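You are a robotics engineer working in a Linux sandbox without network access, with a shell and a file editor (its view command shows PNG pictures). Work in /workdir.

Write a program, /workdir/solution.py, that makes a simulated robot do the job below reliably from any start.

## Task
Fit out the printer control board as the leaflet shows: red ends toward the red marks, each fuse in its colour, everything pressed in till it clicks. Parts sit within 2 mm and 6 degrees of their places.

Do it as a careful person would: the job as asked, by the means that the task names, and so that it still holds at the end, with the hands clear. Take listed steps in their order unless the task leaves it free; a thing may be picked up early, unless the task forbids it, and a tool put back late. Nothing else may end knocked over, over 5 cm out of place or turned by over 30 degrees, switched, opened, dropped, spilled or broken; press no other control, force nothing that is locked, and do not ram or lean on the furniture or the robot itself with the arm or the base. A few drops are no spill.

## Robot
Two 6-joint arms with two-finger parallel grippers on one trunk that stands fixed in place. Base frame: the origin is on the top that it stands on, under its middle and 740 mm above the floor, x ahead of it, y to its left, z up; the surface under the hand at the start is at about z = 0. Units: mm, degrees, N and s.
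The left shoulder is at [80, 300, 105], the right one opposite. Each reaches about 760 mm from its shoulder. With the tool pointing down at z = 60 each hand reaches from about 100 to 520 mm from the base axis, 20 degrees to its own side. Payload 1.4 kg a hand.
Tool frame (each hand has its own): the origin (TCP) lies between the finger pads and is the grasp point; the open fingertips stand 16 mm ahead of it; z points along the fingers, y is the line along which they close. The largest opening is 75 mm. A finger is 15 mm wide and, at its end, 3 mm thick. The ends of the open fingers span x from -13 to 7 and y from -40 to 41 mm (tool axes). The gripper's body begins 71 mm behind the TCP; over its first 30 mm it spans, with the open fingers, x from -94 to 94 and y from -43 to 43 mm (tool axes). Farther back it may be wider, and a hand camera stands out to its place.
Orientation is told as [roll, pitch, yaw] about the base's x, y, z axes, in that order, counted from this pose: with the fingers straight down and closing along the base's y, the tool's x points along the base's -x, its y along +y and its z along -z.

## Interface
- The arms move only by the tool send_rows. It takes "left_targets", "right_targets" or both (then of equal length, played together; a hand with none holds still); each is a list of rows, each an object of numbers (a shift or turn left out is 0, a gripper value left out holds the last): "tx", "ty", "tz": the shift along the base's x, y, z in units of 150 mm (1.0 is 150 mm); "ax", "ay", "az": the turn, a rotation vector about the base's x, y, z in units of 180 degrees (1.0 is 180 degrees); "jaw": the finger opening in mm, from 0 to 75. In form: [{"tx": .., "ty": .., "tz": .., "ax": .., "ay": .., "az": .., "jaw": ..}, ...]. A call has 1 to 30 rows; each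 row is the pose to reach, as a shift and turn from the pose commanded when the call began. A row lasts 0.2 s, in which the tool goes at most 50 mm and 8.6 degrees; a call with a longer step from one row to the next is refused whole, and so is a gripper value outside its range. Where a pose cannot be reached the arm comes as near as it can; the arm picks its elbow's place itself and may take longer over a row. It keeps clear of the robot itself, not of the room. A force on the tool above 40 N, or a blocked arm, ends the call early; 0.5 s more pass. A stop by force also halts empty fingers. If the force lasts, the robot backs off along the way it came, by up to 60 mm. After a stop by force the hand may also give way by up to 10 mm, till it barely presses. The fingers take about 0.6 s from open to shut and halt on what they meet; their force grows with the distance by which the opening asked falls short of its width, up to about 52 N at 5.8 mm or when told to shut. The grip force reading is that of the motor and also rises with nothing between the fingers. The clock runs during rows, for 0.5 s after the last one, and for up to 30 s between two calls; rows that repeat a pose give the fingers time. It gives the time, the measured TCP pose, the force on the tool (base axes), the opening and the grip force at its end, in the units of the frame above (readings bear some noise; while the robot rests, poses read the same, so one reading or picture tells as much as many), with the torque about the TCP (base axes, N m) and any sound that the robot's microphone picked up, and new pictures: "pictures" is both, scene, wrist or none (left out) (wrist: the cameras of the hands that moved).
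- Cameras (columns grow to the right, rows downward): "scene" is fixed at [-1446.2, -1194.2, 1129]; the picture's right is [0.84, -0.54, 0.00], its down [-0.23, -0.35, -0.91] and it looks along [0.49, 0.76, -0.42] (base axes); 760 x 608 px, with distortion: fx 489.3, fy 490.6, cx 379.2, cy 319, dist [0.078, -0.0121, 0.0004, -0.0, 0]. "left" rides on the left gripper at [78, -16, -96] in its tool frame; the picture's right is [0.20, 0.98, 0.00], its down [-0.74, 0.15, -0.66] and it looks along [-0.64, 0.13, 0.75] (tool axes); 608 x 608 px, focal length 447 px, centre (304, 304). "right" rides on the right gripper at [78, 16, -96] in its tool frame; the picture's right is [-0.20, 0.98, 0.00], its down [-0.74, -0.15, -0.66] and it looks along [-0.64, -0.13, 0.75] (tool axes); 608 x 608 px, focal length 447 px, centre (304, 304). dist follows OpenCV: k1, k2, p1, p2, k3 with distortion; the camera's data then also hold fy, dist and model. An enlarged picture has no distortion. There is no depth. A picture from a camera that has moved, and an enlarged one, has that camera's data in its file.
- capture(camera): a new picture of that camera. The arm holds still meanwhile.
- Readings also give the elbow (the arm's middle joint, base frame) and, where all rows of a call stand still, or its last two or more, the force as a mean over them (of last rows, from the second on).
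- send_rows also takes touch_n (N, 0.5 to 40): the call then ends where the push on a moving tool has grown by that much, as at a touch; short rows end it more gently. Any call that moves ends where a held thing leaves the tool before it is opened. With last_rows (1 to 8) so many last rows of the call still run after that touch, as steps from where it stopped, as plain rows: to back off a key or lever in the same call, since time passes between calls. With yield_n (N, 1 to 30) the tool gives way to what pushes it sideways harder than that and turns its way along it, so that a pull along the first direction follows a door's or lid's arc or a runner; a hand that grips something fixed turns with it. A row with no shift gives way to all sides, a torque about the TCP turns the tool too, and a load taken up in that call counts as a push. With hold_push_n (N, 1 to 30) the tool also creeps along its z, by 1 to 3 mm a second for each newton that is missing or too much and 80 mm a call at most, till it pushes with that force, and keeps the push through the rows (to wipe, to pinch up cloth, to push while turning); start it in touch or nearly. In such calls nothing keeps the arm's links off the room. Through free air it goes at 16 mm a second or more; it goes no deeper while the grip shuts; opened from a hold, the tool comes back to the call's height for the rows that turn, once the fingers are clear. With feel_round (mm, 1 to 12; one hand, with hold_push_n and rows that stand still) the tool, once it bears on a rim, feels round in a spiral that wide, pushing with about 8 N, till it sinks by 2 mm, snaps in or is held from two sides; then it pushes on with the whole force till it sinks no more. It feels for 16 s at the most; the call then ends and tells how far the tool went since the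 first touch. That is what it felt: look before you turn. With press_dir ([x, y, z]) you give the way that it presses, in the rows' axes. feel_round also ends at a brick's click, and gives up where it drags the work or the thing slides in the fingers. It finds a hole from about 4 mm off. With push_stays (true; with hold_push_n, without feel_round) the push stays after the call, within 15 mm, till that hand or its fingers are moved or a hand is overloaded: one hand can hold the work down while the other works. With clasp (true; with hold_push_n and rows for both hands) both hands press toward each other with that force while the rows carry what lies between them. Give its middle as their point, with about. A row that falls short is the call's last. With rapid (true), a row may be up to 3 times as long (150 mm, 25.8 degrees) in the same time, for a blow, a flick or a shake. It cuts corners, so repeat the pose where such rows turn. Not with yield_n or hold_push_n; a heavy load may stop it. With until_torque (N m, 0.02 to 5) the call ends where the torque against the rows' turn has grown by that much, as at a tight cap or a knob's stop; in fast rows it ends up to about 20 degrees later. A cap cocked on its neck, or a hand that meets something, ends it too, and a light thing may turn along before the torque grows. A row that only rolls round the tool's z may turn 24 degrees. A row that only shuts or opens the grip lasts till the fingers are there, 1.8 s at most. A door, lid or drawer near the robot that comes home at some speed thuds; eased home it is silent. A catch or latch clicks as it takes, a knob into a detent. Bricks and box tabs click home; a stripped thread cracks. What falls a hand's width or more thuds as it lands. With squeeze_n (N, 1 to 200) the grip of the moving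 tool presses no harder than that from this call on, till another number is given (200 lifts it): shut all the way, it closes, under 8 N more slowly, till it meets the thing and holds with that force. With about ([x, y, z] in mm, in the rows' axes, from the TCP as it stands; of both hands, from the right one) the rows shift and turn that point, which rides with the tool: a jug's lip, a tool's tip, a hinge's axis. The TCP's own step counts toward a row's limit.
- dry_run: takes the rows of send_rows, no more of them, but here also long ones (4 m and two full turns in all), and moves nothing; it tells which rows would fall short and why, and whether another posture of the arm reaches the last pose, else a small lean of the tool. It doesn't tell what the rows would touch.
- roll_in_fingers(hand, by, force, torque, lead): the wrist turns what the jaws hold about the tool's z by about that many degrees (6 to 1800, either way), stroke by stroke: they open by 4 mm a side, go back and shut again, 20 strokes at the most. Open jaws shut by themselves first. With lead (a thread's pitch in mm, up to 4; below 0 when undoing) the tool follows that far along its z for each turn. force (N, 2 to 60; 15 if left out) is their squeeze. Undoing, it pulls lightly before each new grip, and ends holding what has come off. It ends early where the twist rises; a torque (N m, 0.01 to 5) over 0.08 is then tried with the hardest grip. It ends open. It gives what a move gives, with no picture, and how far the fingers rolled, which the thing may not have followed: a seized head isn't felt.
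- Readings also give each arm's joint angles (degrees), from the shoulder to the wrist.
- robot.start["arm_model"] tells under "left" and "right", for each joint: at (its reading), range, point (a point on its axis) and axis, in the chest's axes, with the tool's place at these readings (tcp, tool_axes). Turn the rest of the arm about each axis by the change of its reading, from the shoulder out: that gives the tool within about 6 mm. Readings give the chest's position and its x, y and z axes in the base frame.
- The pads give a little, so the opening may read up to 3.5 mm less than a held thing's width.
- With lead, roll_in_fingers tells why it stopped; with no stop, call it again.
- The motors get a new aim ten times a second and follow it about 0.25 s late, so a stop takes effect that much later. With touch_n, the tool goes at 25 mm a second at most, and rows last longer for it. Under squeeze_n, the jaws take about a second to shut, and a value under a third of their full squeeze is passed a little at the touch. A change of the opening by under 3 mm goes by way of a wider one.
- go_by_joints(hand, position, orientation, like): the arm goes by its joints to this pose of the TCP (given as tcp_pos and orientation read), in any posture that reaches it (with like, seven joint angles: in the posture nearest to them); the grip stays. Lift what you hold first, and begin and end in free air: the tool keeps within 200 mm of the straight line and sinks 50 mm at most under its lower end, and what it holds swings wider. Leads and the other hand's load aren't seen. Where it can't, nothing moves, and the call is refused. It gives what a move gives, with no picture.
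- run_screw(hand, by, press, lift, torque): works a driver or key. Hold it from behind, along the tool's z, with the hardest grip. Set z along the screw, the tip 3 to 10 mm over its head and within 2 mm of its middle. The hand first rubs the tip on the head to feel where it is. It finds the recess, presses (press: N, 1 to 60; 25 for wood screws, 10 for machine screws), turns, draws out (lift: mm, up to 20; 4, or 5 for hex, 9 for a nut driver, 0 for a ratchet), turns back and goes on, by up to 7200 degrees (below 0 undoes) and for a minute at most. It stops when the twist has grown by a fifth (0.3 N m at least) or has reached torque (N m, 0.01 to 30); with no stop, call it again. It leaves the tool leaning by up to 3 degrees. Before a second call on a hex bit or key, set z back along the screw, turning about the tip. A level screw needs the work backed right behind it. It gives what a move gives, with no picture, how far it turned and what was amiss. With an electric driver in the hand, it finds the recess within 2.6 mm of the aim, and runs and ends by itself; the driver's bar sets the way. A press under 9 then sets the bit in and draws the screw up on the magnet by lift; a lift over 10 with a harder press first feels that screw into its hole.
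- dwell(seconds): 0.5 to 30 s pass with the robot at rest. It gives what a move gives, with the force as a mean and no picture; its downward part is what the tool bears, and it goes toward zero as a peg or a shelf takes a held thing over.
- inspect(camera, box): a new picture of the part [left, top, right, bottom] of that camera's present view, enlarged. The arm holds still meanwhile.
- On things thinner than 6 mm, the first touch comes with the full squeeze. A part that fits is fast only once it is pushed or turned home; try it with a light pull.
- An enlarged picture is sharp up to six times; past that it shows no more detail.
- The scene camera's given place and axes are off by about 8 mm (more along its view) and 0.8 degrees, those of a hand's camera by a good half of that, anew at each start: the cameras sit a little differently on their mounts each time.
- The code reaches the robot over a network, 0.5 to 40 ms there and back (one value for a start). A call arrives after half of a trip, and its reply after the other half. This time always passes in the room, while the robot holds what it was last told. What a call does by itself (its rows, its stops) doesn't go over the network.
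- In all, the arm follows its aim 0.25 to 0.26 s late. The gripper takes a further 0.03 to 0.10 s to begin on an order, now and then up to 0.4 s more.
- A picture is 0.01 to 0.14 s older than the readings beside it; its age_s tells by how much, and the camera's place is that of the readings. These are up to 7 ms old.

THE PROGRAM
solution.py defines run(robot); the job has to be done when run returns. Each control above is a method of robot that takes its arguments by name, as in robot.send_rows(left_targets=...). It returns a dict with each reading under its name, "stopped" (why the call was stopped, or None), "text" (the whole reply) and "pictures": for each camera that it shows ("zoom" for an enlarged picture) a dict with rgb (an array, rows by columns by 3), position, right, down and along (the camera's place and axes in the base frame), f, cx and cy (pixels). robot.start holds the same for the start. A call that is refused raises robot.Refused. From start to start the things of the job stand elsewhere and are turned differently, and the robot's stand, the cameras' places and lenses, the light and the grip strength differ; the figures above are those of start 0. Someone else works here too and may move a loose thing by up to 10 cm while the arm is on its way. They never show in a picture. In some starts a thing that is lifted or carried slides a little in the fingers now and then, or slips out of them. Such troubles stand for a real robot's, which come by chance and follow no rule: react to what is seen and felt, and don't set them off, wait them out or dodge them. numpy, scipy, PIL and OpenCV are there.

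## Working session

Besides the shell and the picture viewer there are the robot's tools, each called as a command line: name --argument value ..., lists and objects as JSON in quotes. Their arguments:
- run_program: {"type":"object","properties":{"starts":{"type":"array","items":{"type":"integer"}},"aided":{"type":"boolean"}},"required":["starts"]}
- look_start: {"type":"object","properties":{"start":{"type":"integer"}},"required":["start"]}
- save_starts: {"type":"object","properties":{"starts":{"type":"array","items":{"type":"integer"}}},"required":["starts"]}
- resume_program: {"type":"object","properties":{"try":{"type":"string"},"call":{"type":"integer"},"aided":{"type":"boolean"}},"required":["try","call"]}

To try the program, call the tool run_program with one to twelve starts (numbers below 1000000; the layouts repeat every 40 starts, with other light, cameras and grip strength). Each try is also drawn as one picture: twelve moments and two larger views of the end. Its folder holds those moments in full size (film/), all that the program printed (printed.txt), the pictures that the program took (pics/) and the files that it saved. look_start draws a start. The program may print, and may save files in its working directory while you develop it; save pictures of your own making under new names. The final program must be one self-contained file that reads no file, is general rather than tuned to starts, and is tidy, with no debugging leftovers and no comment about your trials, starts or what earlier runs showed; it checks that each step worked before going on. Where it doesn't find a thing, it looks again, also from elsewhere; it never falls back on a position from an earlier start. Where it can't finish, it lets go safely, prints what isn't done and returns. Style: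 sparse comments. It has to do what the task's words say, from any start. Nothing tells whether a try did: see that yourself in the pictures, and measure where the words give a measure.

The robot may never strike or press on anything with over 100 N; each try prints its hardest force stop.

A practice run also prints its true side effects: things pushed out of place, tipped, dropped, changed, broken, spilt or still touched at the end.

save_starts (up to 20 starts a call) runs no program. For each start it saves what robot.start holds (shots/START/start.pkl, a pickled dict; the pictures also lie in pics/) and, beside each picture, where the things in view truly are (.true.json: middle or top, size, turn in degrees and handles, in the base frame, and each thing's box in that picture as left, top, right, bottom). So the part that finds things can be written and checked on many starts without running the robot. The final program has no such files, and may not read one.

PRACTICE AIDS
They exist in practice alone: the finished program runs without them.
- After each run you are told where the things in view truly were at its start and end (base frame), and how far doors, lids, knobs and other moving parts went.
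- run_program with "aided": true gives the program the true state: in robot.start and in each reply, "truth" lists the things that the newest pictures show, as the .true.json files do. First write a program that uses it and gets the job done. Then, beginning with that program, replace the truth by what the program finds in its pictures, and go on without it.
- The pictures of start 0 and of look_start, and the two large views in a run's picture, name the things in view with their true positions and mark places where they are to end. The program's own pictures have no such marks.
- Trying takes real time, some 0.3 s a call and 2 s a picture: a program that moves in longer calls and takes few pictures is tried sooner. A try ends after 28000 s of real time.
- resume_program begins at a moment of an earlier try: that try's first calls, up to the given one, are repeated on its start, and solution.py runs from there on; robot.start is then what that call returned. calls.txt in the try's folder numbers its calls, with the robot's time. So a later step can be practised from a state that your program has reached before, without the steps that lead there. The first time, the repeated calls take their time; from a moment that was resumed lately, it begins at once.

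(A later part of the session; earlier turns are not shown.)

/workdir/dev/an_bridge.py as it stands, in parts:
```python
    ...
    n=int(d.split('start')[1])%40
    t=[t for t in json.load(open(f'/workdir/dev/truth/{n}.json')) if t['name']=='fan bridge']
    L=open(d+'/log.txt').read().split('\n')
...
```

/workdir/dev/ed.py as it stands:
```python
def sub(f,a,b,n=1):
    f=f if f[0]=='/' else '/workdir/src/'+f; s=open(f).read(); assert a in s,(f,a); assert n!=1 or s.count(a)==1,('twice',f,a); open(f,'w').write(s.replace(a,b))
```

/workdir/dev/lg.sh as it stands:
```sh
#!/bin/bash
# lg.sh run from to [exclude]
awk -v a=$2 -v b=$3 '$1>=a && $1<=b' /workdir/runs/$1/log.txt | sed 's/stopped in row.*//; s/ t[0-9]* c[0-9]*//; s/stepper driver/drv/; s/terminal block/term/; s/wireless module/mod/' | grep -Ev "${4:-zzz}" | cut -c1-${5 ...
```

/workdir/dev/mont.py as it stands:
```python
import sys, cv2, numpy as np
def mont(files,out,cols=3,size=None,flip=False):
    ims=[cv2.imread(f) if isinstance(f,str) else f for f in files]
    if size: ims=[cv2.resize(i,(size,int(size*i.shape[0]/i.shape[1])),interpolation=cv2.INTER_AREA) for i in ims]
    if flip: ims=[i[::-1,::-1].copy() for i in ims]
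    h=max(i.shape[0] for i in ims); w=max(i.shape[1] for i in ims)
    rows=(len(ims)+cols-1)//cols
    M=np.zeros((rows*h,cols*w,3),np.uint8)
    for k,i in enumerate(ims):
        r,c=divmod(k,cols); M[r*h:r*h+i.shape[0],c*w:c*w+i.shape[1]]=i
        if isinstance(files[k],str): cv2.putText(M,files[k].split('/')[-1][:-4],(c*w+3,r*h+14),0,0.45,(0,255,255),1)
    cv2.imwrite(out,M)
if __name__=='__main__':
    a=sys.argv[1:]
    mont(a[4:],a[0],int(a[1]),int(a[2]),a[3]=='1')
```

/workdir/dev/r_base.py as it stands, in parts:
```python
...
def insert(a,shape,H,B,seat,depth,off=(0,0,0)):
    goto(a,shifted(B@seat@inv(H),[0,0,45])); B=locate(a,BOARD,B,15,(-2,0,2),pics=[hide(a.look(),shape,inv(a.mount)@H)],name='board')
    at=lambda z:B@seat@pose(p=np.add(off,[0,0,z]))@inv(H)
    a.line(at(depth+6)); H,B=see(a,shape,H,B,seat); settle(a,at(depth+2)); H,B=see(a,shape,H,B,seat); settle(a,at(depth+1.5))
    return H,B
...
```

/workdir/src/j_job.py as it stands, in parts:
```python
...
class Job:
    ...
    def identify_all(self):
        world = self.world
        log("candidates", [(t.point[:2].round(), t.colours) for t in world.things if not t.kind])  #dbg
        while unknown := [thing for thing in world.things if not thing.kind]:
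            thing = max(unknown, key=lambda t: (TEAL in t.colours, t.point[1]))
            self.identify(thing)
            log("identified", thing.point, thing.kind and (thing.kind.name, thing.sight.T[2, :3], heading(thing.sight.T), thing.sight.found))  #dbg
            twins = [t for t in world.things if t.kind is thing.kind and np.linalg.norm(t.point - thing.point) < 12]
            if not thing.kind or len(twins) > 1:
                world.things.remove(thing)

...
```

```bash
cd /workdir; cat > /tmp/e1.py <<'EOF'
import sys; sys.path.insert(0,'/workdir/dev')
from ed import sub
sub('j_job.py','''            twins = [t for t in world.things if t.kind is thing.kind and np.linalg.norm(t.point - thing.point) < 12]
            if not thing.kind or len(twins) > 1:
''','''            gaps = [np.linalg.norm(t.point - thing.point) for t in world.things if t.kind is thing.kind and t is not thing]
            if not thing.kind or min(gaps, default=np.inf) < max(12, 0.6 * thing.kind.shape.radius):
''')
EOF
python /tmp/e1.py; dev/lg.sh 042_start141 343 378 | cut -c1-130; echo; dev/lg.sh 042_start142 347 372 | cut -c1-130; echo; dev/lg.sh 042_start147 262 292 | cut -c1-130; cd runs; python /workdir/dev/mont.py /tmp/m.png 4 380 0 $(ls 042_start141/o03[45]*follow.jpg | tail -3) 042_start141/o0372*  $(ls 042_start142/o035[0-5]*follow.jpg | tail -2) $(ls 042_start147/o027[0-6]*.jpg | tail -2)
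```

```text
344 board [-0.3 0.6 0.4 -0.2 0. -0. ] 0.82
344 confirm [-0. -0.7 -0.4 0.5 -0.3 0. ] 0.52
344 PICK red fuse [ 233.2 -122. 8.5] right 164 19.10 1.17 [ 0. 0.1 -1. ]
347 follow red fuse [ 1.2 -0.6 -1.7 0.9 0.3 1.4] 0.96 0.84 0.96
349 follow red fuse [-0.3 -0.8 0.3 -0. 0.4 0.2] 0.94 0.81 0.94
352 follow red fuse [ 0. -0.3 -0.2 0. 0.3 0. ] 0.93 0.79 0.93
352 down [-0.6 -0.3 -6.1] 
353 grasp red fuse 0.00 19.10 [-0.5 -0.1 -6.3 0.2 0.1 -0.1]
354 SETBACK the fingers missed the red fuse (None None)
358 board [-1.5 -0.6 0.3 -0.1 -0.1 0.1] 0.91
363 candidates (([ 232. -120.] {1}))
365 recognise [ 235.8 -122.4 16. ] (red fuse 0.83)
365 identified [ 233.3 -121.8 8.2] (red fuse [-1. 0. 0.1] -100.08 0.83)
365 PICK red fuse [ 233.3 -121.8 8.2] right 182 19.10 4.39 [ 0.1 0.1 -1. ]
368 follow red fuse [ 1. -0.4 -1.4 0.6 -2.7 -0. ] 0.88 0.82 0.88
370 follow red fuse [-0.3 -1.2 -0. -0.1 0. 0. ] 0.92 0.81 0.92
373 follow red fuse [ 0.1 0.1 -0.2 0. 0.2 -0.1] 0.93 0.65 0.93
373 down [ 0.1 0.8 -5.6] 
374 grasp red fuse 0.00 19.10 [-0.1 0.2 -5.3 -0. 0.5 0.2]
375 SETBACK the fingers missed the red fuse (None None)

347 board [-0.8 0.7 0.7 0.3 0.3 -0.5] 0.90
347 confirm [ 0. -0.1 0. 0.2 -0.4 0.8] 0.63
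347 PICK term [ 349.8 -161.1 17.6] left 9 13.10 0.61 [ 0.2 -0.4 -0.9]
349 follow term [-0.9 -4.4 2. -0.3 -0.7 -0.3] 0.90 0.71 0.90
351 follow term [ 0.3 -1.5 0.7 -0.1 0.1 -0.2] 0.89 0.69 0.89
355 SETBACK the fingers didn't get round the part (
359 board [-0.3 0.2 -0.6 -0.6 -0.2 -0.3] 0.83
364 candidates (([ 344. -163.] {3}))
366 recognise [ 345.1 -158.9 16. ] (term 0.85)
366 identified [ 343.2 -162.4 17.7] (term [-0. 0. 1.] 115.50 0.85)
366 PICK term [ 423.1 -314.2 11.7] right 27 20.30 0.56 [ 0.3 -0.3 -0.9]
368 follow term [-1.7 -4.3 -2.9 -0.2 0.1 -0.4] 0.94 0.69 0.94
370 follow term [-0.3 -0.1 -1.2 0.2 0.1 -0. ] 0.97 0.69 0.97

264 hold blue fuse 17.90 [ 0.5 0. -1.2 0.2 -2.3 0.2] 0.85
265 follow blue fuse [-1.5 -1.1 2.8 -0.3 -0.1 0.2] 0.74 0.57 0.74
267 follow blue fuse [ 0.3 0.3 -1.4 -0.3 -0.2 -0.2] 0.65 0.54 0.65
273 grasp blue fuse 0.20 5.00 [-0.3 1.2 -0.2 -0.1 -0.3 0.2]
276 SETBACK the other hand didn't get the blue fuse (None None)
280 board [-1.9 -2.7 -0.4 -0.2 0.2 0. ] 0.92
281 hold blue fuse 17.90 [-0. 0.1 0.5 -0. 2.4 0.1] 0.68
281 STEP put right 14.62 [228.2 -24.8 2.5]
284 hold blue fuse 17.90 [ 0. -0.1 -0.1 0. 0.5 -0.1] 0.91
286 put -0.61 
289 PICK blue fuse [220.1 -18.3 1.9] right 164 19.10 0.19 [ 0.2 -0.1 -1. ]
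291 follow blue fuse [-1.5 0.1 -4.2 1.5 -5.5 1.1] 0.90 0.81 0.90ls: cannot access '042_start147/o027[0-6]*.jpg': No such file or directory
[ WARN:0@0.025] global loadsave.cpp:275 findDecoder imread_('042_start141/o0372*'): can't open/read file: check file path/integrity
Traceback (most recent call last):
  File "/workdir/dev/mont.py", line 15, in <module>
    mont(a[4:],a[0],int(a[1]),int(a[2]),a[3]=='1')
    ~~~~^^^^^^^^^^^^^^^^^^^^^^^^^^^^^^^^^^^^^^^^^^
  File "/workdir/dev/mont.py", line 4, in mont
    if size: ims=[cv2.resize(i,(size,int(size*i.shape[0]/i.shape[1])),interpolation=cv2.INTER_AREA) for i in ims]
                                              ^^^^^^^
AttributeError: 'NoneType' object has no attribute 'shape'
```

View /tmp/m.png

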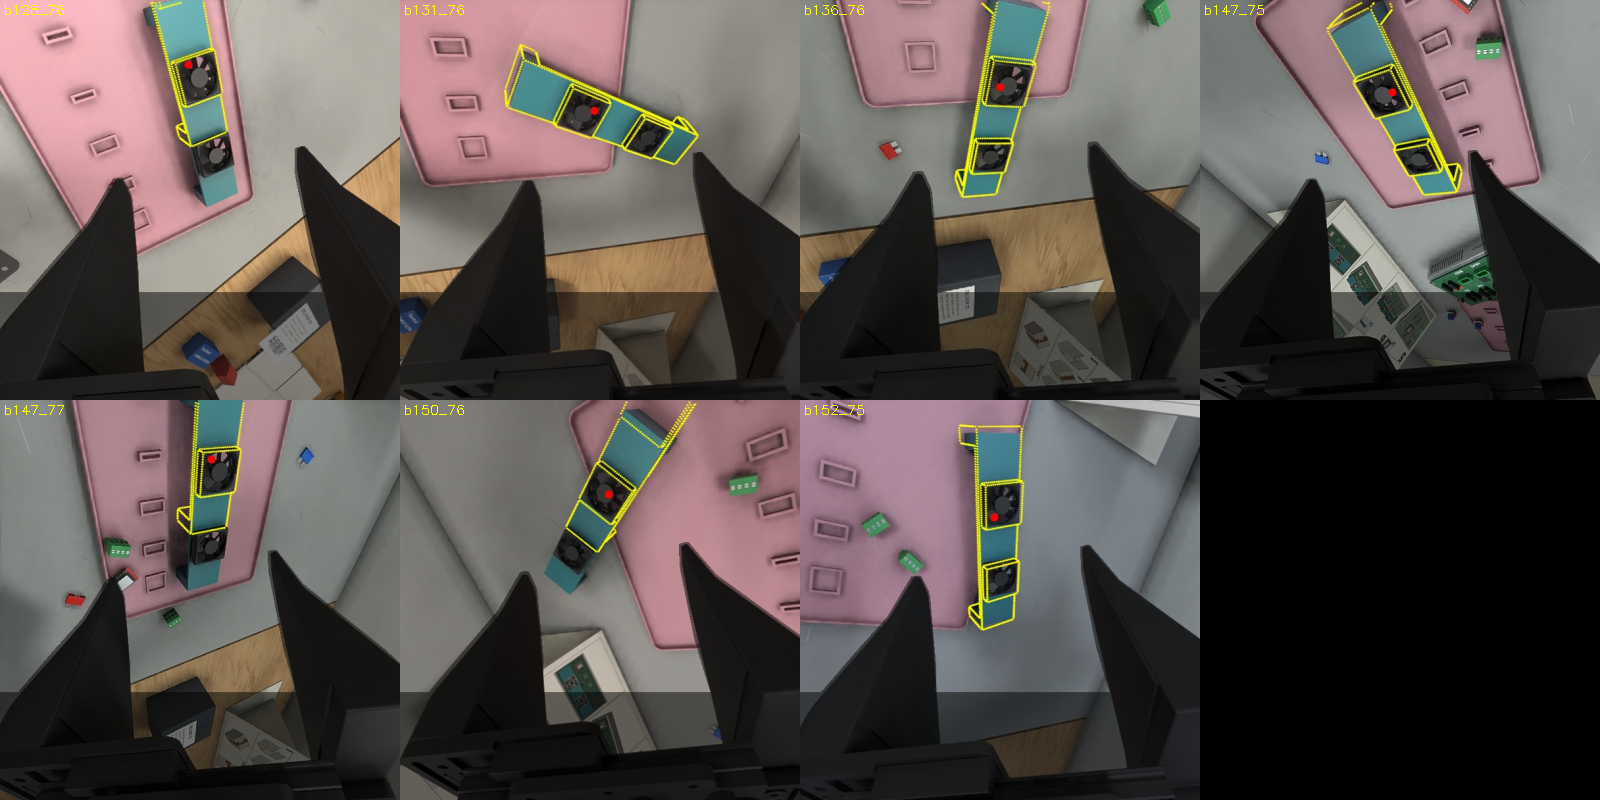

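```bash
cd /workdir/runs; python /workdir/dev/mont.py /tmp/m.png 4 380 0 042_start141/o0347_follow.jpg 042_start141/o0349_follow.jpg 042_start141/o0352_follow.jpg 042_start141/o0373_follow.jpg 042_start142/o0349_follow.jpg 042_start142/o0351_follow.jpg 042_start147/o0265_follow.jpg 042_start147/o0267_follow.jpg; cd /workdir; cat dev/rt.py; python dev/rt.py 042_start142 352 353 354 355; python dev/rt.py 042_start147 268 269 270 271 272 273
```

```text
from replay import *
R=Replay(glob.glob('/workdir/runs/'+sys.argv[1])[0]).R
for i in map(int,sys.argv[2:]):
    n,k,r=R[i]; h='left' if 'left_targets' in k else 'right'
    print(i,n,{a:(len(b),{x:round(y,3) for x,y in b[-1].items()}) if isinstance(b,list) and isinstance(b[0],dict) else b for a,b in k.items()},r.get(h+'_tcp_pos'),r.get(h+'_orientation'),r.get(h+'_joint angles'),r.get(h+'_ft_force'),'|',' / '.join(l for l in r['text'].split('\n') if not re.match(r'(left|right)_|clock|chest|\w+ joints allow',l))[:600])
352 send_rows {'left_targets': (1, {'tx': -0.009, 'ty': 0.014, 'tz': -0.02, 'ax': 0.001, 'ay': 0.0, 'az': 0.001})} [341.8, -158.7, 47.5] [-1.5, -24.9, -66.9] [57.5, 51.6, 0.0, 48.7, 55.3, 84.5, -8.6] [6.0, -8.3, 1.7] | 
353 send_rows {'left_targets': (1, {'tx': -0.001, 'ty': -0.005, 'tz': 0.029, 'ax': -0.001, 'ay': -0.0, 'az': 0.0})} [342.4, -160.0, 51.6] [-1.5, -25.4, -67.0] [57.5, 51.5, 0.0, 48.0, 55.6, 84.5, -8.6] [1.2, -0.2, -2.2] | 
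354 send_rows {'left_targets': (3, {'tx': 0.002, 'ty': -0.002, 'tz': -0.087, 'ax': -0.0, 'ay': -0.001, 'az': 0.001}), 'touch_n': 10} [342.3, -159.5, 49.9] [-1.5, -25.5, -66.9] [57.4, 51.2, 0.0, 49.2, 54.7, 84.5, -8.6] [0.4, 0.2, -1.3] | stopped in row 2 (left hand): the force on the tool changed by as much as was asked; the commanded pose now lies on the row's line, as far along as the tool got
355 send_rows {'left_targets': (3, {'tx': -0.003, 'ty': -0.002, 'tz': -0.09, 'ax': 0.002, 'ay': 0.001, 'az': 0.001}), 'touch_n': 10} [342.3, -159.4, 47.4] [-1.5, -25.5, -66.9] [57.4, 51.0, 0.0, 49.9, 54.1, 84.5, -8.6] [-1.3, 1.6, -1.1] | stopped in row 2 (left hand): the force on the tool changed by as much as was asked; the commanded pose now lies on the row's line, as far along as the tool got
268 send_rows {'left_targets': (1, {'tx': -0.003, 'ty': -0.036, 'tz': -0.033, 'ax': 0.002, 'ay': -0.002, 'az': 0.001})} [207.9, 24.1, 138.7] [46.7, -20.8, -166.4] [53.2, -27.7, 0.0, 136.6, 29.3, 59.3, -92.2] [0.8, 0.9, 2.3] | 
269 send_rows {'left_targets': (3, {'tx': -0.005, 'ty': -0.07, 'tz': -0.066, 'ax': 0.0, 'ay': 0.0, 'az': -0.0}), 'touch_n': 10} [206.7, 14.6, 128.4] [46.7, -20.8, -166.4] [55.0, -25.7, 0.0, 138.1, 25.1, 60.6, -90.7] [1.5, 0.3, 1.6] | 
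270 send_rows {'left_targets': (1, {'tx': -0.005, 'ty': -0.009, 'tz': 0.013, 'ax': -0.002, 'ay': 0.001, 'az': -0.002})} [206.9, 14.3, 128.9] [46.6, -20.7, -166.2] [55.2, -25.7, 0.0, 138.0, 25.1, 60.8, -90.4] [1.8, -1.0, 1.0] | 
271 send_rows {'left_targets': (1, {'tx': 0.001, 'ty': -0.006, 'tz': 0.01, 'ax': -0.002, 'ay': -0.001, 'az': -0.003})} [206.5, 13.8, 129.0] [46.4, -20.8, -166.2] [55.2, -25.4, 0.0, 137.6, 25.4, 60.8, -90.4] [0.8, 0.9, 0.8] | 
272 send_rows {'left_targets': (1, {'tx': 0.002, 'ty': -0.001, 'tz': 0.011, 'ax': -0.003, 'ay': -0.001, 'az': -0.001})} [207.5, 14.0, 130.4] [47.1, -21.0, -166.9] [54.6, -25.6, 0.0, 137.7, 25.2, 59.8, -91.0] [1.6, -2.9, 1.7] | 
273 send_rows {'left_targets': (1, {'tx': 0.0, 'ty': 0.0, 'tz': 0.0, 'ax': 0.0, 'ay': 0.0, 'az': 0.0, 'jaw': 0.0})} [207.1, 13.0, 131.3] [47.2, -20.8, -167.0] [54.7, -25.6, 0.0, 137.6, 25.2, 59.9, -91.1] [-0.7, 0.1, -0.5] | 
```

View /tmp/m.png

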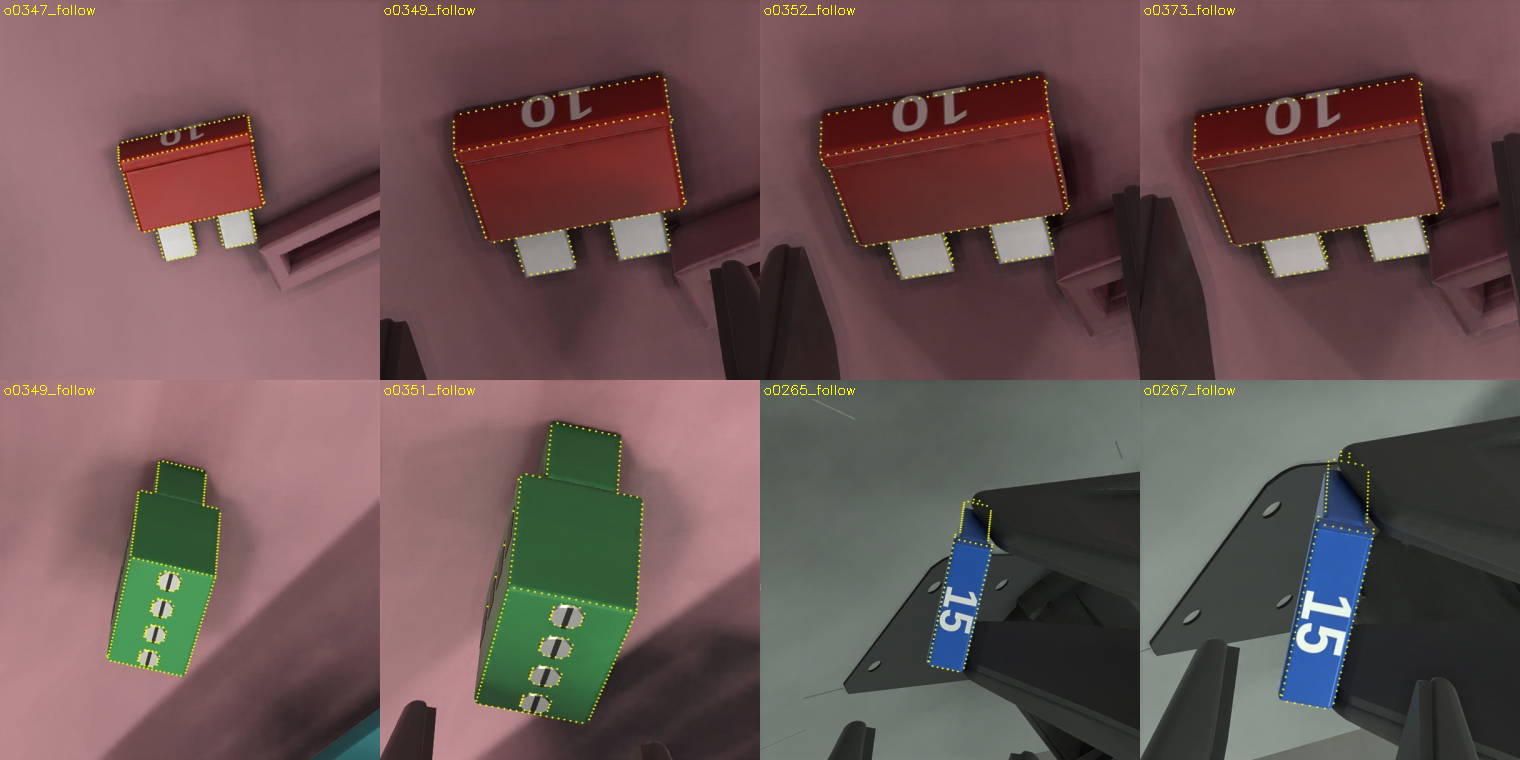

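```bash
cd /workdir && ls && wc -l src/*.py && cat dev/mk.sh && ls runs | tail -15
```

```text
alltruth.txt
dev
pics
runs
shots
solution.py
src
start0
    80 src/a_geom.py
   235 src/b_fit.py
    53 src/c_parts.py
   100 src/d_kin.py
   212 src/e_arm.py
   235 src/f_find.py
   172 src/g_grip.py
   120 src/h_world.py
   276 src/i_plan.py
   617 src/j_job.py
  2100 total
#!/bin/bash
# usage: mk.sh [extra files] -> solution.py with logging;  mk.sh final -> without
cd /workdir
if [ "$1" = final ]; then cat src/[a-z]_*.py | grep -v '#dbg' > solution.py; else cat src/[a-z]_*.py dev/dbg.py "$@" > solution.py; fi
python -c "import ast;ast.parse(open('solution.py').read())"
041_start137
041_start138
041_start139
042_start140
042_start141
042_start142
042_start145
042_start147
042_start148
042_start149
042_start150
042_start152
042_start153
042_start155
042_start157
```

```bash
cd /workdir && sed -n 1,420p src/j_job.py
```

```text
# ---------------------------------------------------------------- the job

SURVEY = np.array([[-15, -15, 105, 85, 45, 70], [-15, 0, 90, 85, 45, 70], [15, 15, 60, 85, 62, 110],
                   [30, -45, 105, 85, 75, 110], [-45, -30, 120, 55, 45, 110], [-60, 0, 90, 70, 45, 110],
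                   [-60, -30, 90, 85, 75, 110], [-75, -30, 120, 85, 75, 110], [0, -45, 120, 85, 135, -110],
                   [0, 0, 90, 85, 135, -110]], float)
Held = namedtuple("Held", "kind grip T")


class Setback(Exception):
    """A step that didn't work out."""


TROUBLES = (Setback, ArithmeticError, LookupError, ValueError, cv2.error)


def insist(worked, trouble):
    if not worked:
        raise Setback(trouble)


def hover(arm, T):
    """The joint readings for a pose well above and behind a working pose."""
    way = Z - T[:3, 2]
    for height in np.linspace(max(45, 105 - T[2, 3]), 20, 5):
        q, margin = arm.solve(eased(arm, shifted(T, way * height / max(way[2], 1))))
        if margin > 1:
            break
    return q.clip(LOW + 1, HIGH - 1)


def squared(arm, T, grip):
    """A part's pose in the tool frame, squared up and centred as shut fingers leave it."""
    middle = apply(T @ grip, 12 * Z)
    return shifted(turned(T, turn_onto(T[:3, :3] @ grip[:3, 1], Y), middle), (np.median(arm.middles) - middle[1]) * Y)


def close_up(arm, kind, T, slack):
    return arm.look() if kind.large else arm.zoom(apply(T, kind.shape.centre), kind.shape.radius + slack)


class Job:
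    def __init__(self, robot):
        self.arms = [Arm(robot, "left"), Arm(robot, "right")]
        self.kinds, self.world = make_kinds(), World()
        self.sought, self.lost, self.tried, self.steps = None, [], [], []

    def other(self, arm):
        return self.arms[arm is self.arms[0]]

    # ------------------------------------------------------------ getting about

    def travel(self, arm, q, opening=None, alone=True):
        other = self.other(arm)
        if alone:
            self.park(other)
        solids = self.world.solids() + body(other, other.angles)
        stops, lack = find_way(arm, arm.angles, q, solids, max(arm.opening, opening or 0))
        log("way", len(stops), lack) if lack > 1 else 0  #dbg
        insist(lack < 16, "there is no clear way for the arm")
        insist(arm.swing(stops, jaw=opening), "the arm was stopped on its way")

    def park(self, arm):
        if np.abs(arm.angles - PARK).max() > 5:
            self.travel(arm, PARK, alone=False)

    def face(self, point, distance, earlier):
        """Turn a camera on a point, from another side than the earlier ones. Gives its arm."""
        solids, options = self.world.solids(), []
        for scale in (1, 1.3, 0.75, 1.7):
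            for arm in self.arms:
                q, ways = viewpoints(arm, point, scale * distance, solids)
                cost = np.abs(q - arm.angles).max(1) / 120 + 4 * np.abs(ways[:, 2] + 0.87) + 3 * bool(arm.held)
                cost += (np.abs(self.other(arm).angles - PARK).max() > 5) + 0.1 * np.maximum(q[:, 1] - 40, 0)
                cost += sum(4 * ramp(ways @ way, 0.6, 1) for way in earlier)
                options += [(c, arm, *rest) for c, *rest in zip(cost, q, ways)]
            if options:
                _, arm, q, way = min(options, key=lambda option: option[0])
                self.travel(arm, q, None if arm.held else 75)
                earlier.append(way)
                return arm
        return None

    def picture(self, arm):
        """A wide picture, without what the hand holds."""
        pic = arm.look()
        if arm.held:
            pic.hide(arm.held.kind.shape, arm.T @ arm.held.T)
        return pic

    # ------------------------------------------------------------ finding things

    def survey(self):
        pics = []
        for arm in self.arms:
            for q in SURVEY:
                insist(arm.swing([q], jaw=75), "the arm was stopped while looking round")
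                pics.append(arm.look())
            insist(arm.swing([PARK]), "the arm was stopped while looking round")
        return pics

    def get_bearings(self):
        world = self.world
        for arm in self.arms:
            arm.swing([PARK])
        pics = self.survey()
        for arm in self.arms:
            own = [pic for pic in pics if pic.arm is arm]
            arm.balance = white_balance(own)
            arm.seat, _ = find_mount(own, arm.seat, arm.opening)
            arm.adjust(np.zeros(9))
        board = spot_board(pics, 4)
        insist(board is not None, "the board isn't to be seen")
        world.board, world.leaflet, world.trays = level(board), spot_leaflet(pics), spot_trays(pics)
        log("rough board", world.board[:2, 3], heading(world.board), "leaflet", world.leaflet[:2, 3])  #dbg
        first = world.board
        for _ in range(3):
            world.board, misses = calibrate(self.arms, self.board_views(), world.board)
            log("calibrated", world.board[:2, 3], heading(world.board), misses, *(a.errors for a in self.arms))  #dbg
            if misses.max() < 4:
                break
            self.find_board()
        self.take_stock(pics if gap(first, world.board)[0] < 30 else None)

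    def board_views(self):
        """Sights of the board from widely different postures of both arms."""
        world, views = self.world, []
        for arm in self.arms:
            visited, board = [], None
            for _ in range(6):
                centre = apply(world.board, PCB * Z)
                q = np.vstack([viewpoints(arm, centre, far, world.solids(), 38)[0] for far in (230, 300)])
                if not len(q):
                    break
                apart = np.linalg.norm((q[:, None] - (visited or [q.mean(0)])) * [2, 1, 1, 1, 1, 0.5], axis=2)
                visited.append(q[apart.min(1).argmax()])
                self.travel(arm, visited[-1], 75)
                pic = arm.look()
                board = spot_board([pic], 4)
                if board is not None:
                    T, spread, found = refined(BOARD, pic, board, (1.5, 1.2, 1), 20, 10)
                    log("view", arm.name, visited[-1], T[:3, 3], heading(T), found)  #dbg
                    views.append((pic, pic.back @ T, spread))
                    if gap(level(T), world.board)[0] > 35:
                        world.board = level(T)
                pic.trim()
        insist(len(views) > 3, "the board isn't to be seen")
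        return views

    def find_board(self):
        """Look for the board where it was, and then round about."""
        world, earlier = self.world, []
        start = aim = apply(world.board, PCB * Z)
        for turn in range(0, 720, 90):
            arm = self.face(aim, 300, earlier)
            if arm:
                pic = self.picture(arm)
                sight = self.board_in([pic])
                if sight.found > 0.72:
                    world.board = level(sight.T)
                    return
                board = spot_board([pic], shape=world.shape)
                log("find board", aim, None if board is None else board[:3, 3])  #dbg
                if board is not None:
                    world.board, aimed, aim = level(board), aim, apply(level(board), PCB * Z)
                    if np.linalg.norm(aim - aimed) < 10:
                        return
                    continue
            aim = start + rot(turn * Z) @ (90 * X)
        raise Setback("the board isn't to be seen")

    def take_stock(self, pics=None):
        """Find all loose parts afresh."""
        if pics is None:
            for arm in self.arms:
                self.park(arm)
            pics = self.survey()
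        world = self.world
        world.leaflet, world.trays, world.things = spot_leaflet(pics), spot_trays(pics), []
        world.note(pics)
        log("leaflet", world.leaflet[:2, 3], heading(world.leaflet), "trays", [T[:2, 3] for T in world.trays])  #dbg
        self.identify_all()

    def search(self, point):
        """Look round a point for things that aren't known."""
        earlier, pics = [], []
        for _ in range(2):
            arm = self.face(point, 320, earlier)
            pics += [self.picture(arm)] if arm else []
        self.world.note(pics)
        self.identify_all()

    def identify_all(self):
        world = self.world
        log("candidates", [(t.point[:2].round(), t.colours) for t in world.things if not t.kind])  #dbg
        while unknown := [thing for thing in world.things if not thing.kind]:
            thing = max(unknown, key=lambda t: (TEAL in t.colours, t.point[1]))
            self.identify(thing)
            log("identified", thing.point, thing.kind and (thing.kind.name, thing.sight.T[2, :3], heading(thing.sight.T), thing.sight.found))  #dbg
            gaps = [np.linalg.norm(t.point - thing.point) for t in world.things if t.kind is thing.kind and t is not thing]
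            if not thing.kind or min(gaps, default=np.inf) < max(12, 0.6 * thing.kind.shape.radius):
                world.things.remove(thing)

    def identify(self, thing):
        """Tell a thing's kind and pose from close by, from up to three sides."""
        world = self.world
        kinds = [kind for kind in self.kinds if kind.colour in thing.colours and world.free_seats(kind)]
        large, earlier, best = TEAL in thing.colours, [], None
        for _ in range(3 * bool(kinds)):
            arm = self.face(thing.point, 320 if large else 190, earlier)
            if not arm:
                break
            pic = arm.look() if large else arm.zoom(thing.point, 38)
            point = nearest_patch(pic, thing.point, thing.colours, world.known())
            if point is None:
                break
            if abs(rim(world.trays, point)[0]) < 50 and not large:
                wider = arm.zoom(point, 85)
                world.trays = [tray_in(wider, T) for T in world.trays]
            result = recognise(kinds, pic, point, world.floor(point), 45 if large else 9)
            log("recognise", point, result and (result[0].name, result[1].found))  #dbg
            if result and (best is None or result[1].found > best[1].found):
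                best, thing.trays = result, world.trays
                thing.seen(*best)
            if best and best[1].found > 0.75:
                break

    def watch(self, arm, thing, slack):
        """Bring the sight of a loose part up to date."""
        kind, pic = thing.kind, close_up(arm, thing.kind, thing.sight.T, slack)
        sight, share = follow(pic, kind, thing.sight, slack, self.world.around(thing))
        thing.seen_again(sight)
        there = sight.found > (0.45 if share > 0.25 else 0.6)
        if there and sight.found < 0.72:
            rival = recognise([kind], pic, thing.point, self.world.floor(thing.point), slack)
            if rival and rival[1].found > sight.found + 0.15:
                far, turn = gap(rival[1].T, sight.T)
                there = far < 45 and (turn < 15 or abs(rival[1].T[2, 2] - sight.T[2, 2]) < 0.2)
        insist(there, f"the {kind.name} is no longer as it was")

    def close_in(self, arm, thing, goal):
        """Bring the hand to just above a pose, which is told by its height and follows the sight of a part."""
        height = 26 if thing.kind.large else 14
        insist(arm.solve(goal(14))[1] > 0 and arm.line(goal(height + 3), touch_n=18), "the hand met something on its way down")
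        self.watch(arm, thing, 4)
        arm.settle(goal(height), 1.0)

    # ------------------------------------------------------------ holding

    def grasp(self, arm, kind, g, T):
        """Shut the fingers on a part."""
        arm.jaws(0)
        if arm.opening > kind.widths[g] + 2 and kind.grips[g, 2, 2] < -0.6:  # the tips have caught a wider step below
            log("regrasp", kind.name, arm.opening, kind.widths[g])  #dbg
            arm.jaws(arm.opening + 5)
            arm.line(shifted(arm.T, 2.2 * T[:3, 2]))
            arm.jaws(0)
        log("grasp", kind.name, arm.opening, kind.widths[g], offset(T @ kind.grips[g], arm.T, 16 * Z))  #dbg
        widest = np.ptp(kind.shape.corners @ kind.grips[g, :3, 1])
        if not max(0.7, kind.widths[g] - 4.5) < arm.opening < widest + 1:
            arm.jaws(max(arm.opening, kind.widths[g]) + 6)
            return False
        arm.held, self.steps = Held(kind, g, squared(arm, inv(arm.T) @ T, kind.grips[g])), []
        return True

    def check_hold(self, arm, pic=None):
        """Measure how the part sits in the fingers. Tells whether that is much as it was."""
        kind, g, T = arm.held
        insist(arm.opening > 0.7, f"the {kind.name} has slipped out")
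        pic = pic or close_up(arm, kind, arm.T @ T, 8)
        prior, axes = arm.T @ squared(arm, T, kind.grips[g]), arm.T[:3, :3]
        askew = max(0.3, abs(arm.opening + 0.9 - kind.widths[g]) / 2)

        def measured(start, slide, reaches=kind.reaches):
            spread = doubt(prior, (slide, askew, slide), (0.9 + askew, 3 * slide, 0.7 + askew), axes)
            return Sight(*fit(kind.shape, start, [pic], reaches, prior, spread))

        sight = max(measured(arm.T @ T, 2, kind.reaches[-2:]), measured(prior, 2), key=lambda s: s.found)
        if sight.found < 0.62:
            patch = Patch(pic, kind.shape, apply(prior, kind.shape.centre), 10)
            tilted = [turned(prior, rot(lean * axes[:, 1]), apply(arm.T, 12 * Z)) for lean in range(-60, 61, 10)]
            rival = max((measured(patch.slide(start)[2], 6) for start in tilted), key=lambda s: s.found)
            sight = rival if rival.found > sight.found + 0.15 and rival.found > 0.6 else sight
        log("hold", kind.name, arm.opening, offset(inv(T), inv(sight.T) @ arm.T, 16 * Z), sight.found, show=(pic, kind.shape, sight.T))  #dbg
        if sight.found > 0.4:
            arm.held = Held(kind, g, inv(arm.T) @ sight.T)
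        if sight.found > 0.7 and askew < 0.4 and kind.widths[g] > 9:
            arm.middles.append(apply(arm.held.T @ kind.grips[g], 12 * Z)[1])
        far, turn = gap(T, arm.held.T)
        return far < 3.5 and turn < 10

    def release(self, arm, spare):
        held, arm.held = arm.held, None
        arm.jaws(max(held.kind.widths[held.grip], arm.opening + 1) + spare)

    def withdraw(self, arm):
        arm.line(raised(arm.T, 14))
        arm.line(arm.tool(hover(arm, raised(arm.T, -14))))

    # ------------------------------------------------------------ the steps

    def pick(self, kind):
        """Take up the part of a kind that is easiest to get seated."""
        world, options = self.world, []
        for thing in [t for t in world.things if t.kind is kind]:
            failures = [cost for point, cost in self.tried if np.linalg.norm(point - thing.point) < 12]
            options.append((thing, picking(self.arms, kind, thing.sight.T, world.around(thing)) + sum(failures), failures))
        thing, start, failures = min(options, key=lambda option: option[1].min())
        self.sought = thing
        best = np.isfinite(start.min()) and Routes(world, self.arms, kind, world.solids(thing)).best(start)
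        if (not best or len(failures) % 3 == 2) and not kind.large:
            self.tried.append((thing.point, 0))
            return self.dislodge(thing)
        insist(best, f"no way to take the {kind.name}")
        arm, g = self.arms[best[0]], best[1]
        self.tried.append((thing.point, 3 * np.outer([a is arm for a in self.arms], kind.alike(g))))
        log("PICK", kind.name, thing.point, arm.name, g, kind.widths[g], start[best], (thing.sight.T @ kind.grips[g])[:3, 2])  #dbg

        def goal(height):
            return raised(thing.sight.T @ kind.grips[g], height)

        planned = goal(0)
        self.travel(arm, hover(arm, planned), kind.gapes[g])
        self.watch(arm, thing, 28 if kind.large else 14)
        if gap(planned, goal(0))[1] > 6:
            return self.tried.pop()
        self.close_in(arm, thing, goal)
        beyond, short = (5, 7) if kind.shallow[g] else (0, 3.5)
        insist(arm.lower(goal(-beyond), beyond + short), "the fingers didn't get round the part")
        self.watch(arm, thing, 3)
        log("down", offset(goal(0), arm.T, 16 * Z)[:3], arm.stopped)  #dbg
        insist(arm.T[2, 3] - goal(0)[2, 3] < short + 2, "the fingers didn't get round the part")
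        if not kind.shallow[g]:
            arm.settle(goal(0), 1.5, 0 * Z)
        insist(self.grasp(arm, kind, g, thing.sight.T), f"the fingers missed the {kind.name}")
        world.things.remove(thing)
        self.tried.pop()
        outside, way = rim(thing.trays, thing.point - thing.drift)
        if 0 < outside < 18:  # it may reach under the lip
            arm.line(shifted(arm.T, 8 * way + Z))
        self.withdraw(arm)

    def dislodge(self, thing):
        """Drag a part out of a tight spot."""
        kind, solids = thing.kind, self.world.around(thing)
        plan = dragging(self.arms, thing, solids)
        insist(plan, f"no way to take the {kind.name}")
        arm, T, opening, shift = plan
        log("DRAG", kind.name, thing.point, arm.name, T[:3, 2], opening, shift)  #dbg
        first = thing.point

        def goal(height):
            return shifted(T, thing.point - first + height * Z)

        self.travel(arm, hover(arm, T), opening)
        self.watch(arm, thing, 14)
        self.close_in(arm, thing, goal)
        beyond, short = (0, 4) if opening else (6, 7)
        insist(arm.lower(goal(-beyond), beyond + short), f"the fingers didn't get down to the {kind.name}")
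        log("down", offset(goal(0), arm.T, 16 * Z)[:3], arm.stopped)  #dbg
        if opening:
            arm.jaws(0)
            arm.line(shifted(arm.T, shift + 2 * Z), step=5)
            arm.line(shifted(goal(0), shift), step=3, touch_n=8)
            arm.jaws(opening)
        else:
            for _ in range(3):  # the wrist gives, so the tips lag behind
                rest = (shift + (goal(0) - arm.T)[:3, 3]) * [1, 1, 0]
                if rest @ unit(shift) > 5:
                    arm.line(shifted(arm.T, rest), step=3, hold_push_n=3, press_dir=[0, 0, -1])
                    log("drag", (arm.T - goal(0))[:3, 3], arm.force)  #dbg
                    arm.press(1)
                    log("drag", (arm.T - goal(0))[:3, 3], arm.force)  #dbg
        log("dragged", (arm.T - goal(0))[:3, 3], arm.opening, arm.force)  #dbg
        thing.point = thing.point + (arm.T - goal(0))[:3, 3]
        self.recover()

    def carry_on(self, arm):
        """Take the next step with the part in the hand."""
        self.check_hold(arm)
        routes = Routes(self.world, self.arms, arm.held.kind, self.world.solids(), arm.held, self.steps)
        start = np.full(routes.value.shape, np.inf)
        start[self.arms.index(arm), -1] = 0
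        best = routes.best(start)
        if not best:
            self.let_go(arm)
        insist(best, "there was no way on with the part in the hand")
        step, target = routes.steps[best]
        self.steps.append(step)
        log("STEP", step, arm.name, routes.value[best], target if step == "pass" else target[:3, 3])  #dbg
        {"seat": self.seat, "put": self.put, "pass": self.hand_over}[step](arm, target)

    def put(self, arm, T):
        """Set the part down for another grip."""
        kind = arm.held.kind
        self.travel(arm, hover(arm, T @ inv(arm.held.T)))
        self.check_hold(arm)
        goal = T @ inv(arm.held.T)
        insist(arm.solve(goal)[1] > 0 and arm.line(raised(goal, 6), touch_n=18), "the place isn't free")
        arm.line(raised(goal, -9), step=3, touch_n=8)
        log("put", arm.T[2, 3] - goal[2, 3], arm.stopped)  #dbg
        insist(arm.opening > 0.7, f"the {kind.name} has slipped out")
        T = arm.T @ arm.held.T
        self.release(arm, 8)
        thing = Thing(None, [kind.colour])
        thing.seen(kind, Sight(T, doubt(T, 2, 5), 1.0))
        self.world.things.append(thing)
        self.withdraw(arm)

    def let_go(self, arm):
        T = lodging(self.world, arm, self.world.solids())
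        insist(T is not None, "there is no room to put a part down")
        self.put(arm, T)

    def hand_over(self, giver, g):
        kind, taker = giver.held.kind, self.other(giver)
        grip = kind.grips[g]
        T = meeting(self.world, giver, inv(giver.held.T), taker, grip, self.world.solids())
```

```bash
cd /workdir && sed -n 420,620p src/j_job.py
```

```text
        T = meeting(self.world, giver, inv(giver.held.T), taker, grip, self.world.solids())
        insist(T is not None, f"no place to pass the {kind.name}")
        self.travel(giver, giver.solve(T @ inv(giver.held.T))[0])
        self.travel(taker, taker.solve(T @ grip @ pose(p=-50 * Z))[0], kind.widths[g] + 9, alone=False)
        taken = self.check_hold(giver) and self.take(taker, giver, g)
        if taken:
            self.release(giver, 6)
        leaver = giver if taken else taker
        leaver.line(leaver.T @ pose(p=-50 * Z), step=10)
        self.park(leaver)
        insist(taken, f"the other hand didn't get the {kind.name}")

    def take(self, arm, giver, g):
        """Close in on a part that the other hand holds out, and grip it."""
        kind, T = giver.held.kind, giver.T @ giver.held.T
        sight, grip = Sight(T, doubt(T, 3.5, 1.5), 1.0), kind.grips[g]
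        for slack, back, tolerance in ((13, 20, 2.0), (4, 14, 0.8)):
            hand = hand_solids(sight.T @ inv(giver.held.T), giver.opening, giver.opening)
            sight, _ = follow(close_up(arm, kind, sight.T, slack), kind, sight, slack, hand)
            if not (sight.found > 0.4 and arm.settle(sight.T @ grip @ pose(p=-back * Z), tolerance, arm.T[:3, 2])):
                return False
        return (arm.line(sight.T @ grip, step=5, touch_n=10) and arm.settle(sight.T @ grip, 1.2, 0 * Z)
                and self.grasp(arm, kind, g, sight.T))

    def board_in(self, pics, sight=None, slack=3.0):
        """The board in pictures, near an earlier sight of it or else near where it is taken to be."""
        sight = sight or Sight(self.world.board, np.zeros((6, 6)), 1.0)
        reaches = (6, 4, 3, 2, 1.5, 1) if slack > 2 else (2, 1.5, 1, 0.7)
        spread = sight.spread + doubt(sight.T, slack, slack / 3)
        new = Sight(*fit(self.world.shape, sight.T, pics, reaches, sight.T, spread))
        log("board", offset(sight.T, new.T, BOARD.centre), new.found, show=(pics[-1], self.world.shape, new.T))  #dbg
        return new

    def seat(self, arm, seat):
        """Press the part into its seat till it clicks."""
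        kind, world = arm.held.kind, self.world
        board, shift = Sight(world.board, np.zeros((6, 6)), 1.0), np.zeros(3)

        def goal(height):
            return shifted(board.T @ seat @ inv(arm.held.T), shift + height * Z)

        def take_aim(slack):
            nonlocal board
            pics = [arm.look()] + ([] if kind.large else [close_up(arm, kind, arm.T @ arm.held.T, 14)])
            self.check_hold(arm, pics[-1])
            for pic in pics:
                pic.hide(kind.shape, arm.T @ arm.held.T)
            sight = self.board_in(pics, board, slack)
            insist(sight.found > 0.45 or kind.large, "the board is no longer where it was")
            board = sight if sight.found > 0.45 else board
            insist(arm.solve(goal(0))[1] > 0, "the seat is out of reach with this grip")

        aside = -60 * np.sign(arm.mount[1, 3]) * Y * kind.large  # so that the camera sees past the part
        self.travel(arm, hover(arm, goal(0) @ pose(p=aside)))
        if not self.check_hold(arm):
            return
        board = self.board_in([self.picture(arm)])
        insist(board.found > 0.55, "the board is no longer where it was")
        world.board = level(board.T)
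        if kind.large:
            self.travel(arm, hover(arm, goal(0)))
        insist(arm.line(goal(kind.depth + 6), touch_n=18), "the hand met something on its way down")
        arm.clicked = False
        for attempt, limit in enumerate((2, 5, 0, 7, 3, 0)):
            take_aim(2.5 if attempt else 1.0)
            insist(arm.settle(goal(kind.depth + 2), 0.6), "the hand was stopped over the seat")
            log("aim", offset(goal(kind.depth + 2), arm.T, 16 * Z))  #dbg
            arm.line(goal(-7), step=4, touch_n=10)
            log("pushed", "click" * arm.clicked, (arm.T - goal(0))[:3, 3], arm.force)  #dbg
            deeper = goal(kind.depth)[2, 3] - arm.T[2, 3]
            if not arm.clicked and (deeper > 2 or attempt > 1):
                arm.press(20, feel_round=4)
                log("felt", "click" * arm.clicked, (arm.T - goal(0))[:3, 3], arm.force)  #dbg
            if arm.clicked:
                break
            # It stands on the rim, so the height tells how far its distance from the camera was misjudged.
            ray = arm.T[:3, :3] @ (arm.held.T - arm.mount)[:3, 3]
            shift = np.clip(deeper - shift[2], -limit, limit) * ray / max(-ray[2], 80)
            arm.line(raised(arm.T, max(goal(kind.depth + 5)[2, 3] - arm.T[2, 3], 5)))
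        insist(arm.clicked, f"the {kind.name} doesn't go in")
        arm.press(12)
        log("home", (arm.T - goal(0))[:3, 3], arm.force)  #dbg
        arm.press(1)
        self.release(arm, (kind.gapes - kind.widths)[arm.held.grip] - 3)
        log("let go", arm.opening, arm.force)  #dbg
        world.set_seated(world.seated + [(kind, seat)])
        self.withdraw(arm)
        self.confirm(arm, board, kind, seat)

    def confirm(self, arm, board, kind, seat):
        """See that a part is in its seat, if need be from elsewhere."""
        world, earlier = self.world, []
        for _ in range(3 * arm.clicked):
            pic = close_up(arm, kind, board.T @ seat, 30)
            T = self.board_in([pic], board, 2.5).T @ seat
            sight = refined(kind.shape, pic, T, kind.reaches[2:], 1.0, 2)
            log("confirm", offset(T, sight.T, kind.shape.centre), sight.found, show=(pic, kind.shape, sight.T))  #dbg
            if sight.found > 0.45 and gap(sight.T, T)[0] < 3 and gap(sight.T, T)[1] < 6:
                return
            self.find_board()
            arm = self.face(apply(world.board @ seat, kind.shape.centre), 300 if kind.large else 190, earlier) or arm
            board = self.board_in([self.picture(arm)])
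        world.set_seated(world.seated[:-1])
        self.lost.append((apply(board.T @ seat, kind.shape.centre), kind))
        raise Setback(f"the {kind.name} hasn't stayed in its seat")

    def get_clear(self):
        """Note what has slipped out of the fingers, and lift the hands."""
        for arm in self.arms:
            if arm.held:
                arm.jaws(0)
            if arm.held and arm.opening < 0.7:
                self.lost.append((apply(arm.T @ arm.held.T, arm.held.kind.shape.centre) * [1, 1, 0], arm.held.kind))
                arm.held = None
            if arm.T[2, 3] < 100:
                self.withdraw(arm)

    def recover(self):
        """Find again what may have moved."""
        world = self.world
        self.get_clear()
        self.find_board()
        if self.sought in world.things:
            world.things.remove(self.sought)
            self.lost.append((self.sought.point, self.sought.kind))
        while self.lost:
            point, kind = self.lost.pop()
            point = np.r_[point[:2], world.floor(point) + 10]
            world.things.append(Thing(point, [kind.colour]))
            self.search(point)

    def prepare(self):
        """Find the board and the parts. Tells whether that worked."""
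        for _ in range(3):
            try:
                self.get_bearings()
                return True
            except TROUBLES as trouble:
                log("SETBACK", trouble, [a.stopped for a in self.arms])  #dbg
                crashed(trouble)  #dbg
                print(trouble)
        return False

    def fit_out(self, kind):
        """Seat all parts of a kind. Tells whether that worked."""
        patience, shaken, self.tried = 12 + 3 * len(kind.seats), False, []
        patience = 6 + len(kind.seats)  #dbg
        for _ in range(10 + 10 * len(kind.seats)):
            if not self.world.free_seats(kind) or patience < 0:
                break
            try:
                if shaken:
                    self.recover()
                shaken = False
                holders = [arm for arm in self.arms if arm.held]
                if holders:
                    self.carry_on(holders[0])
                elif any(thing.kind is kind for thing in self.world.things):
                    self.pick(kind)
                else:
                    patience -= 3
                    self.take_stock()
            except TROUBLES as trouble:
                log("SETBACK", trouble, [a.stopped for a in self.arms])  #dbg
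                crashed(trouble)  #dbg
                patience, shaken = patience - 1, True
        return not self.world.free_seats(kind)

    def finish(self):
        """Put down what is held, and take the hands away."""
        for _ in range(4):
            try:
                self.get_clear()
                for arm in self.arms:
                    if arm.held:
                        self.let_go(arm)
                for arm in self.arms:
                    self.park(arm)
                return
            except TROUBLES as trouble:
                crashed(trouble)  #dbg
                print(trouble)


def run(robot):
    robot = Recorder(robot)  #dbg
    job = Job(robot)
    JOB.append(job)  #dbg
    if job.prepare():
        for kind in job.kinds:
            if not (job.fit_out(kind) or go_on(job)):  #dbg
                break  #dbg
            continue  #dbg
            if not job.fit_out(kind):
                break
        job.finish()
    left = [kind.name for kind in job.kinds for _ in job.world.free_seats(kind)]
    print("Not fitted: " + ", ".join(left) if left else "All parts are fitted.")
```

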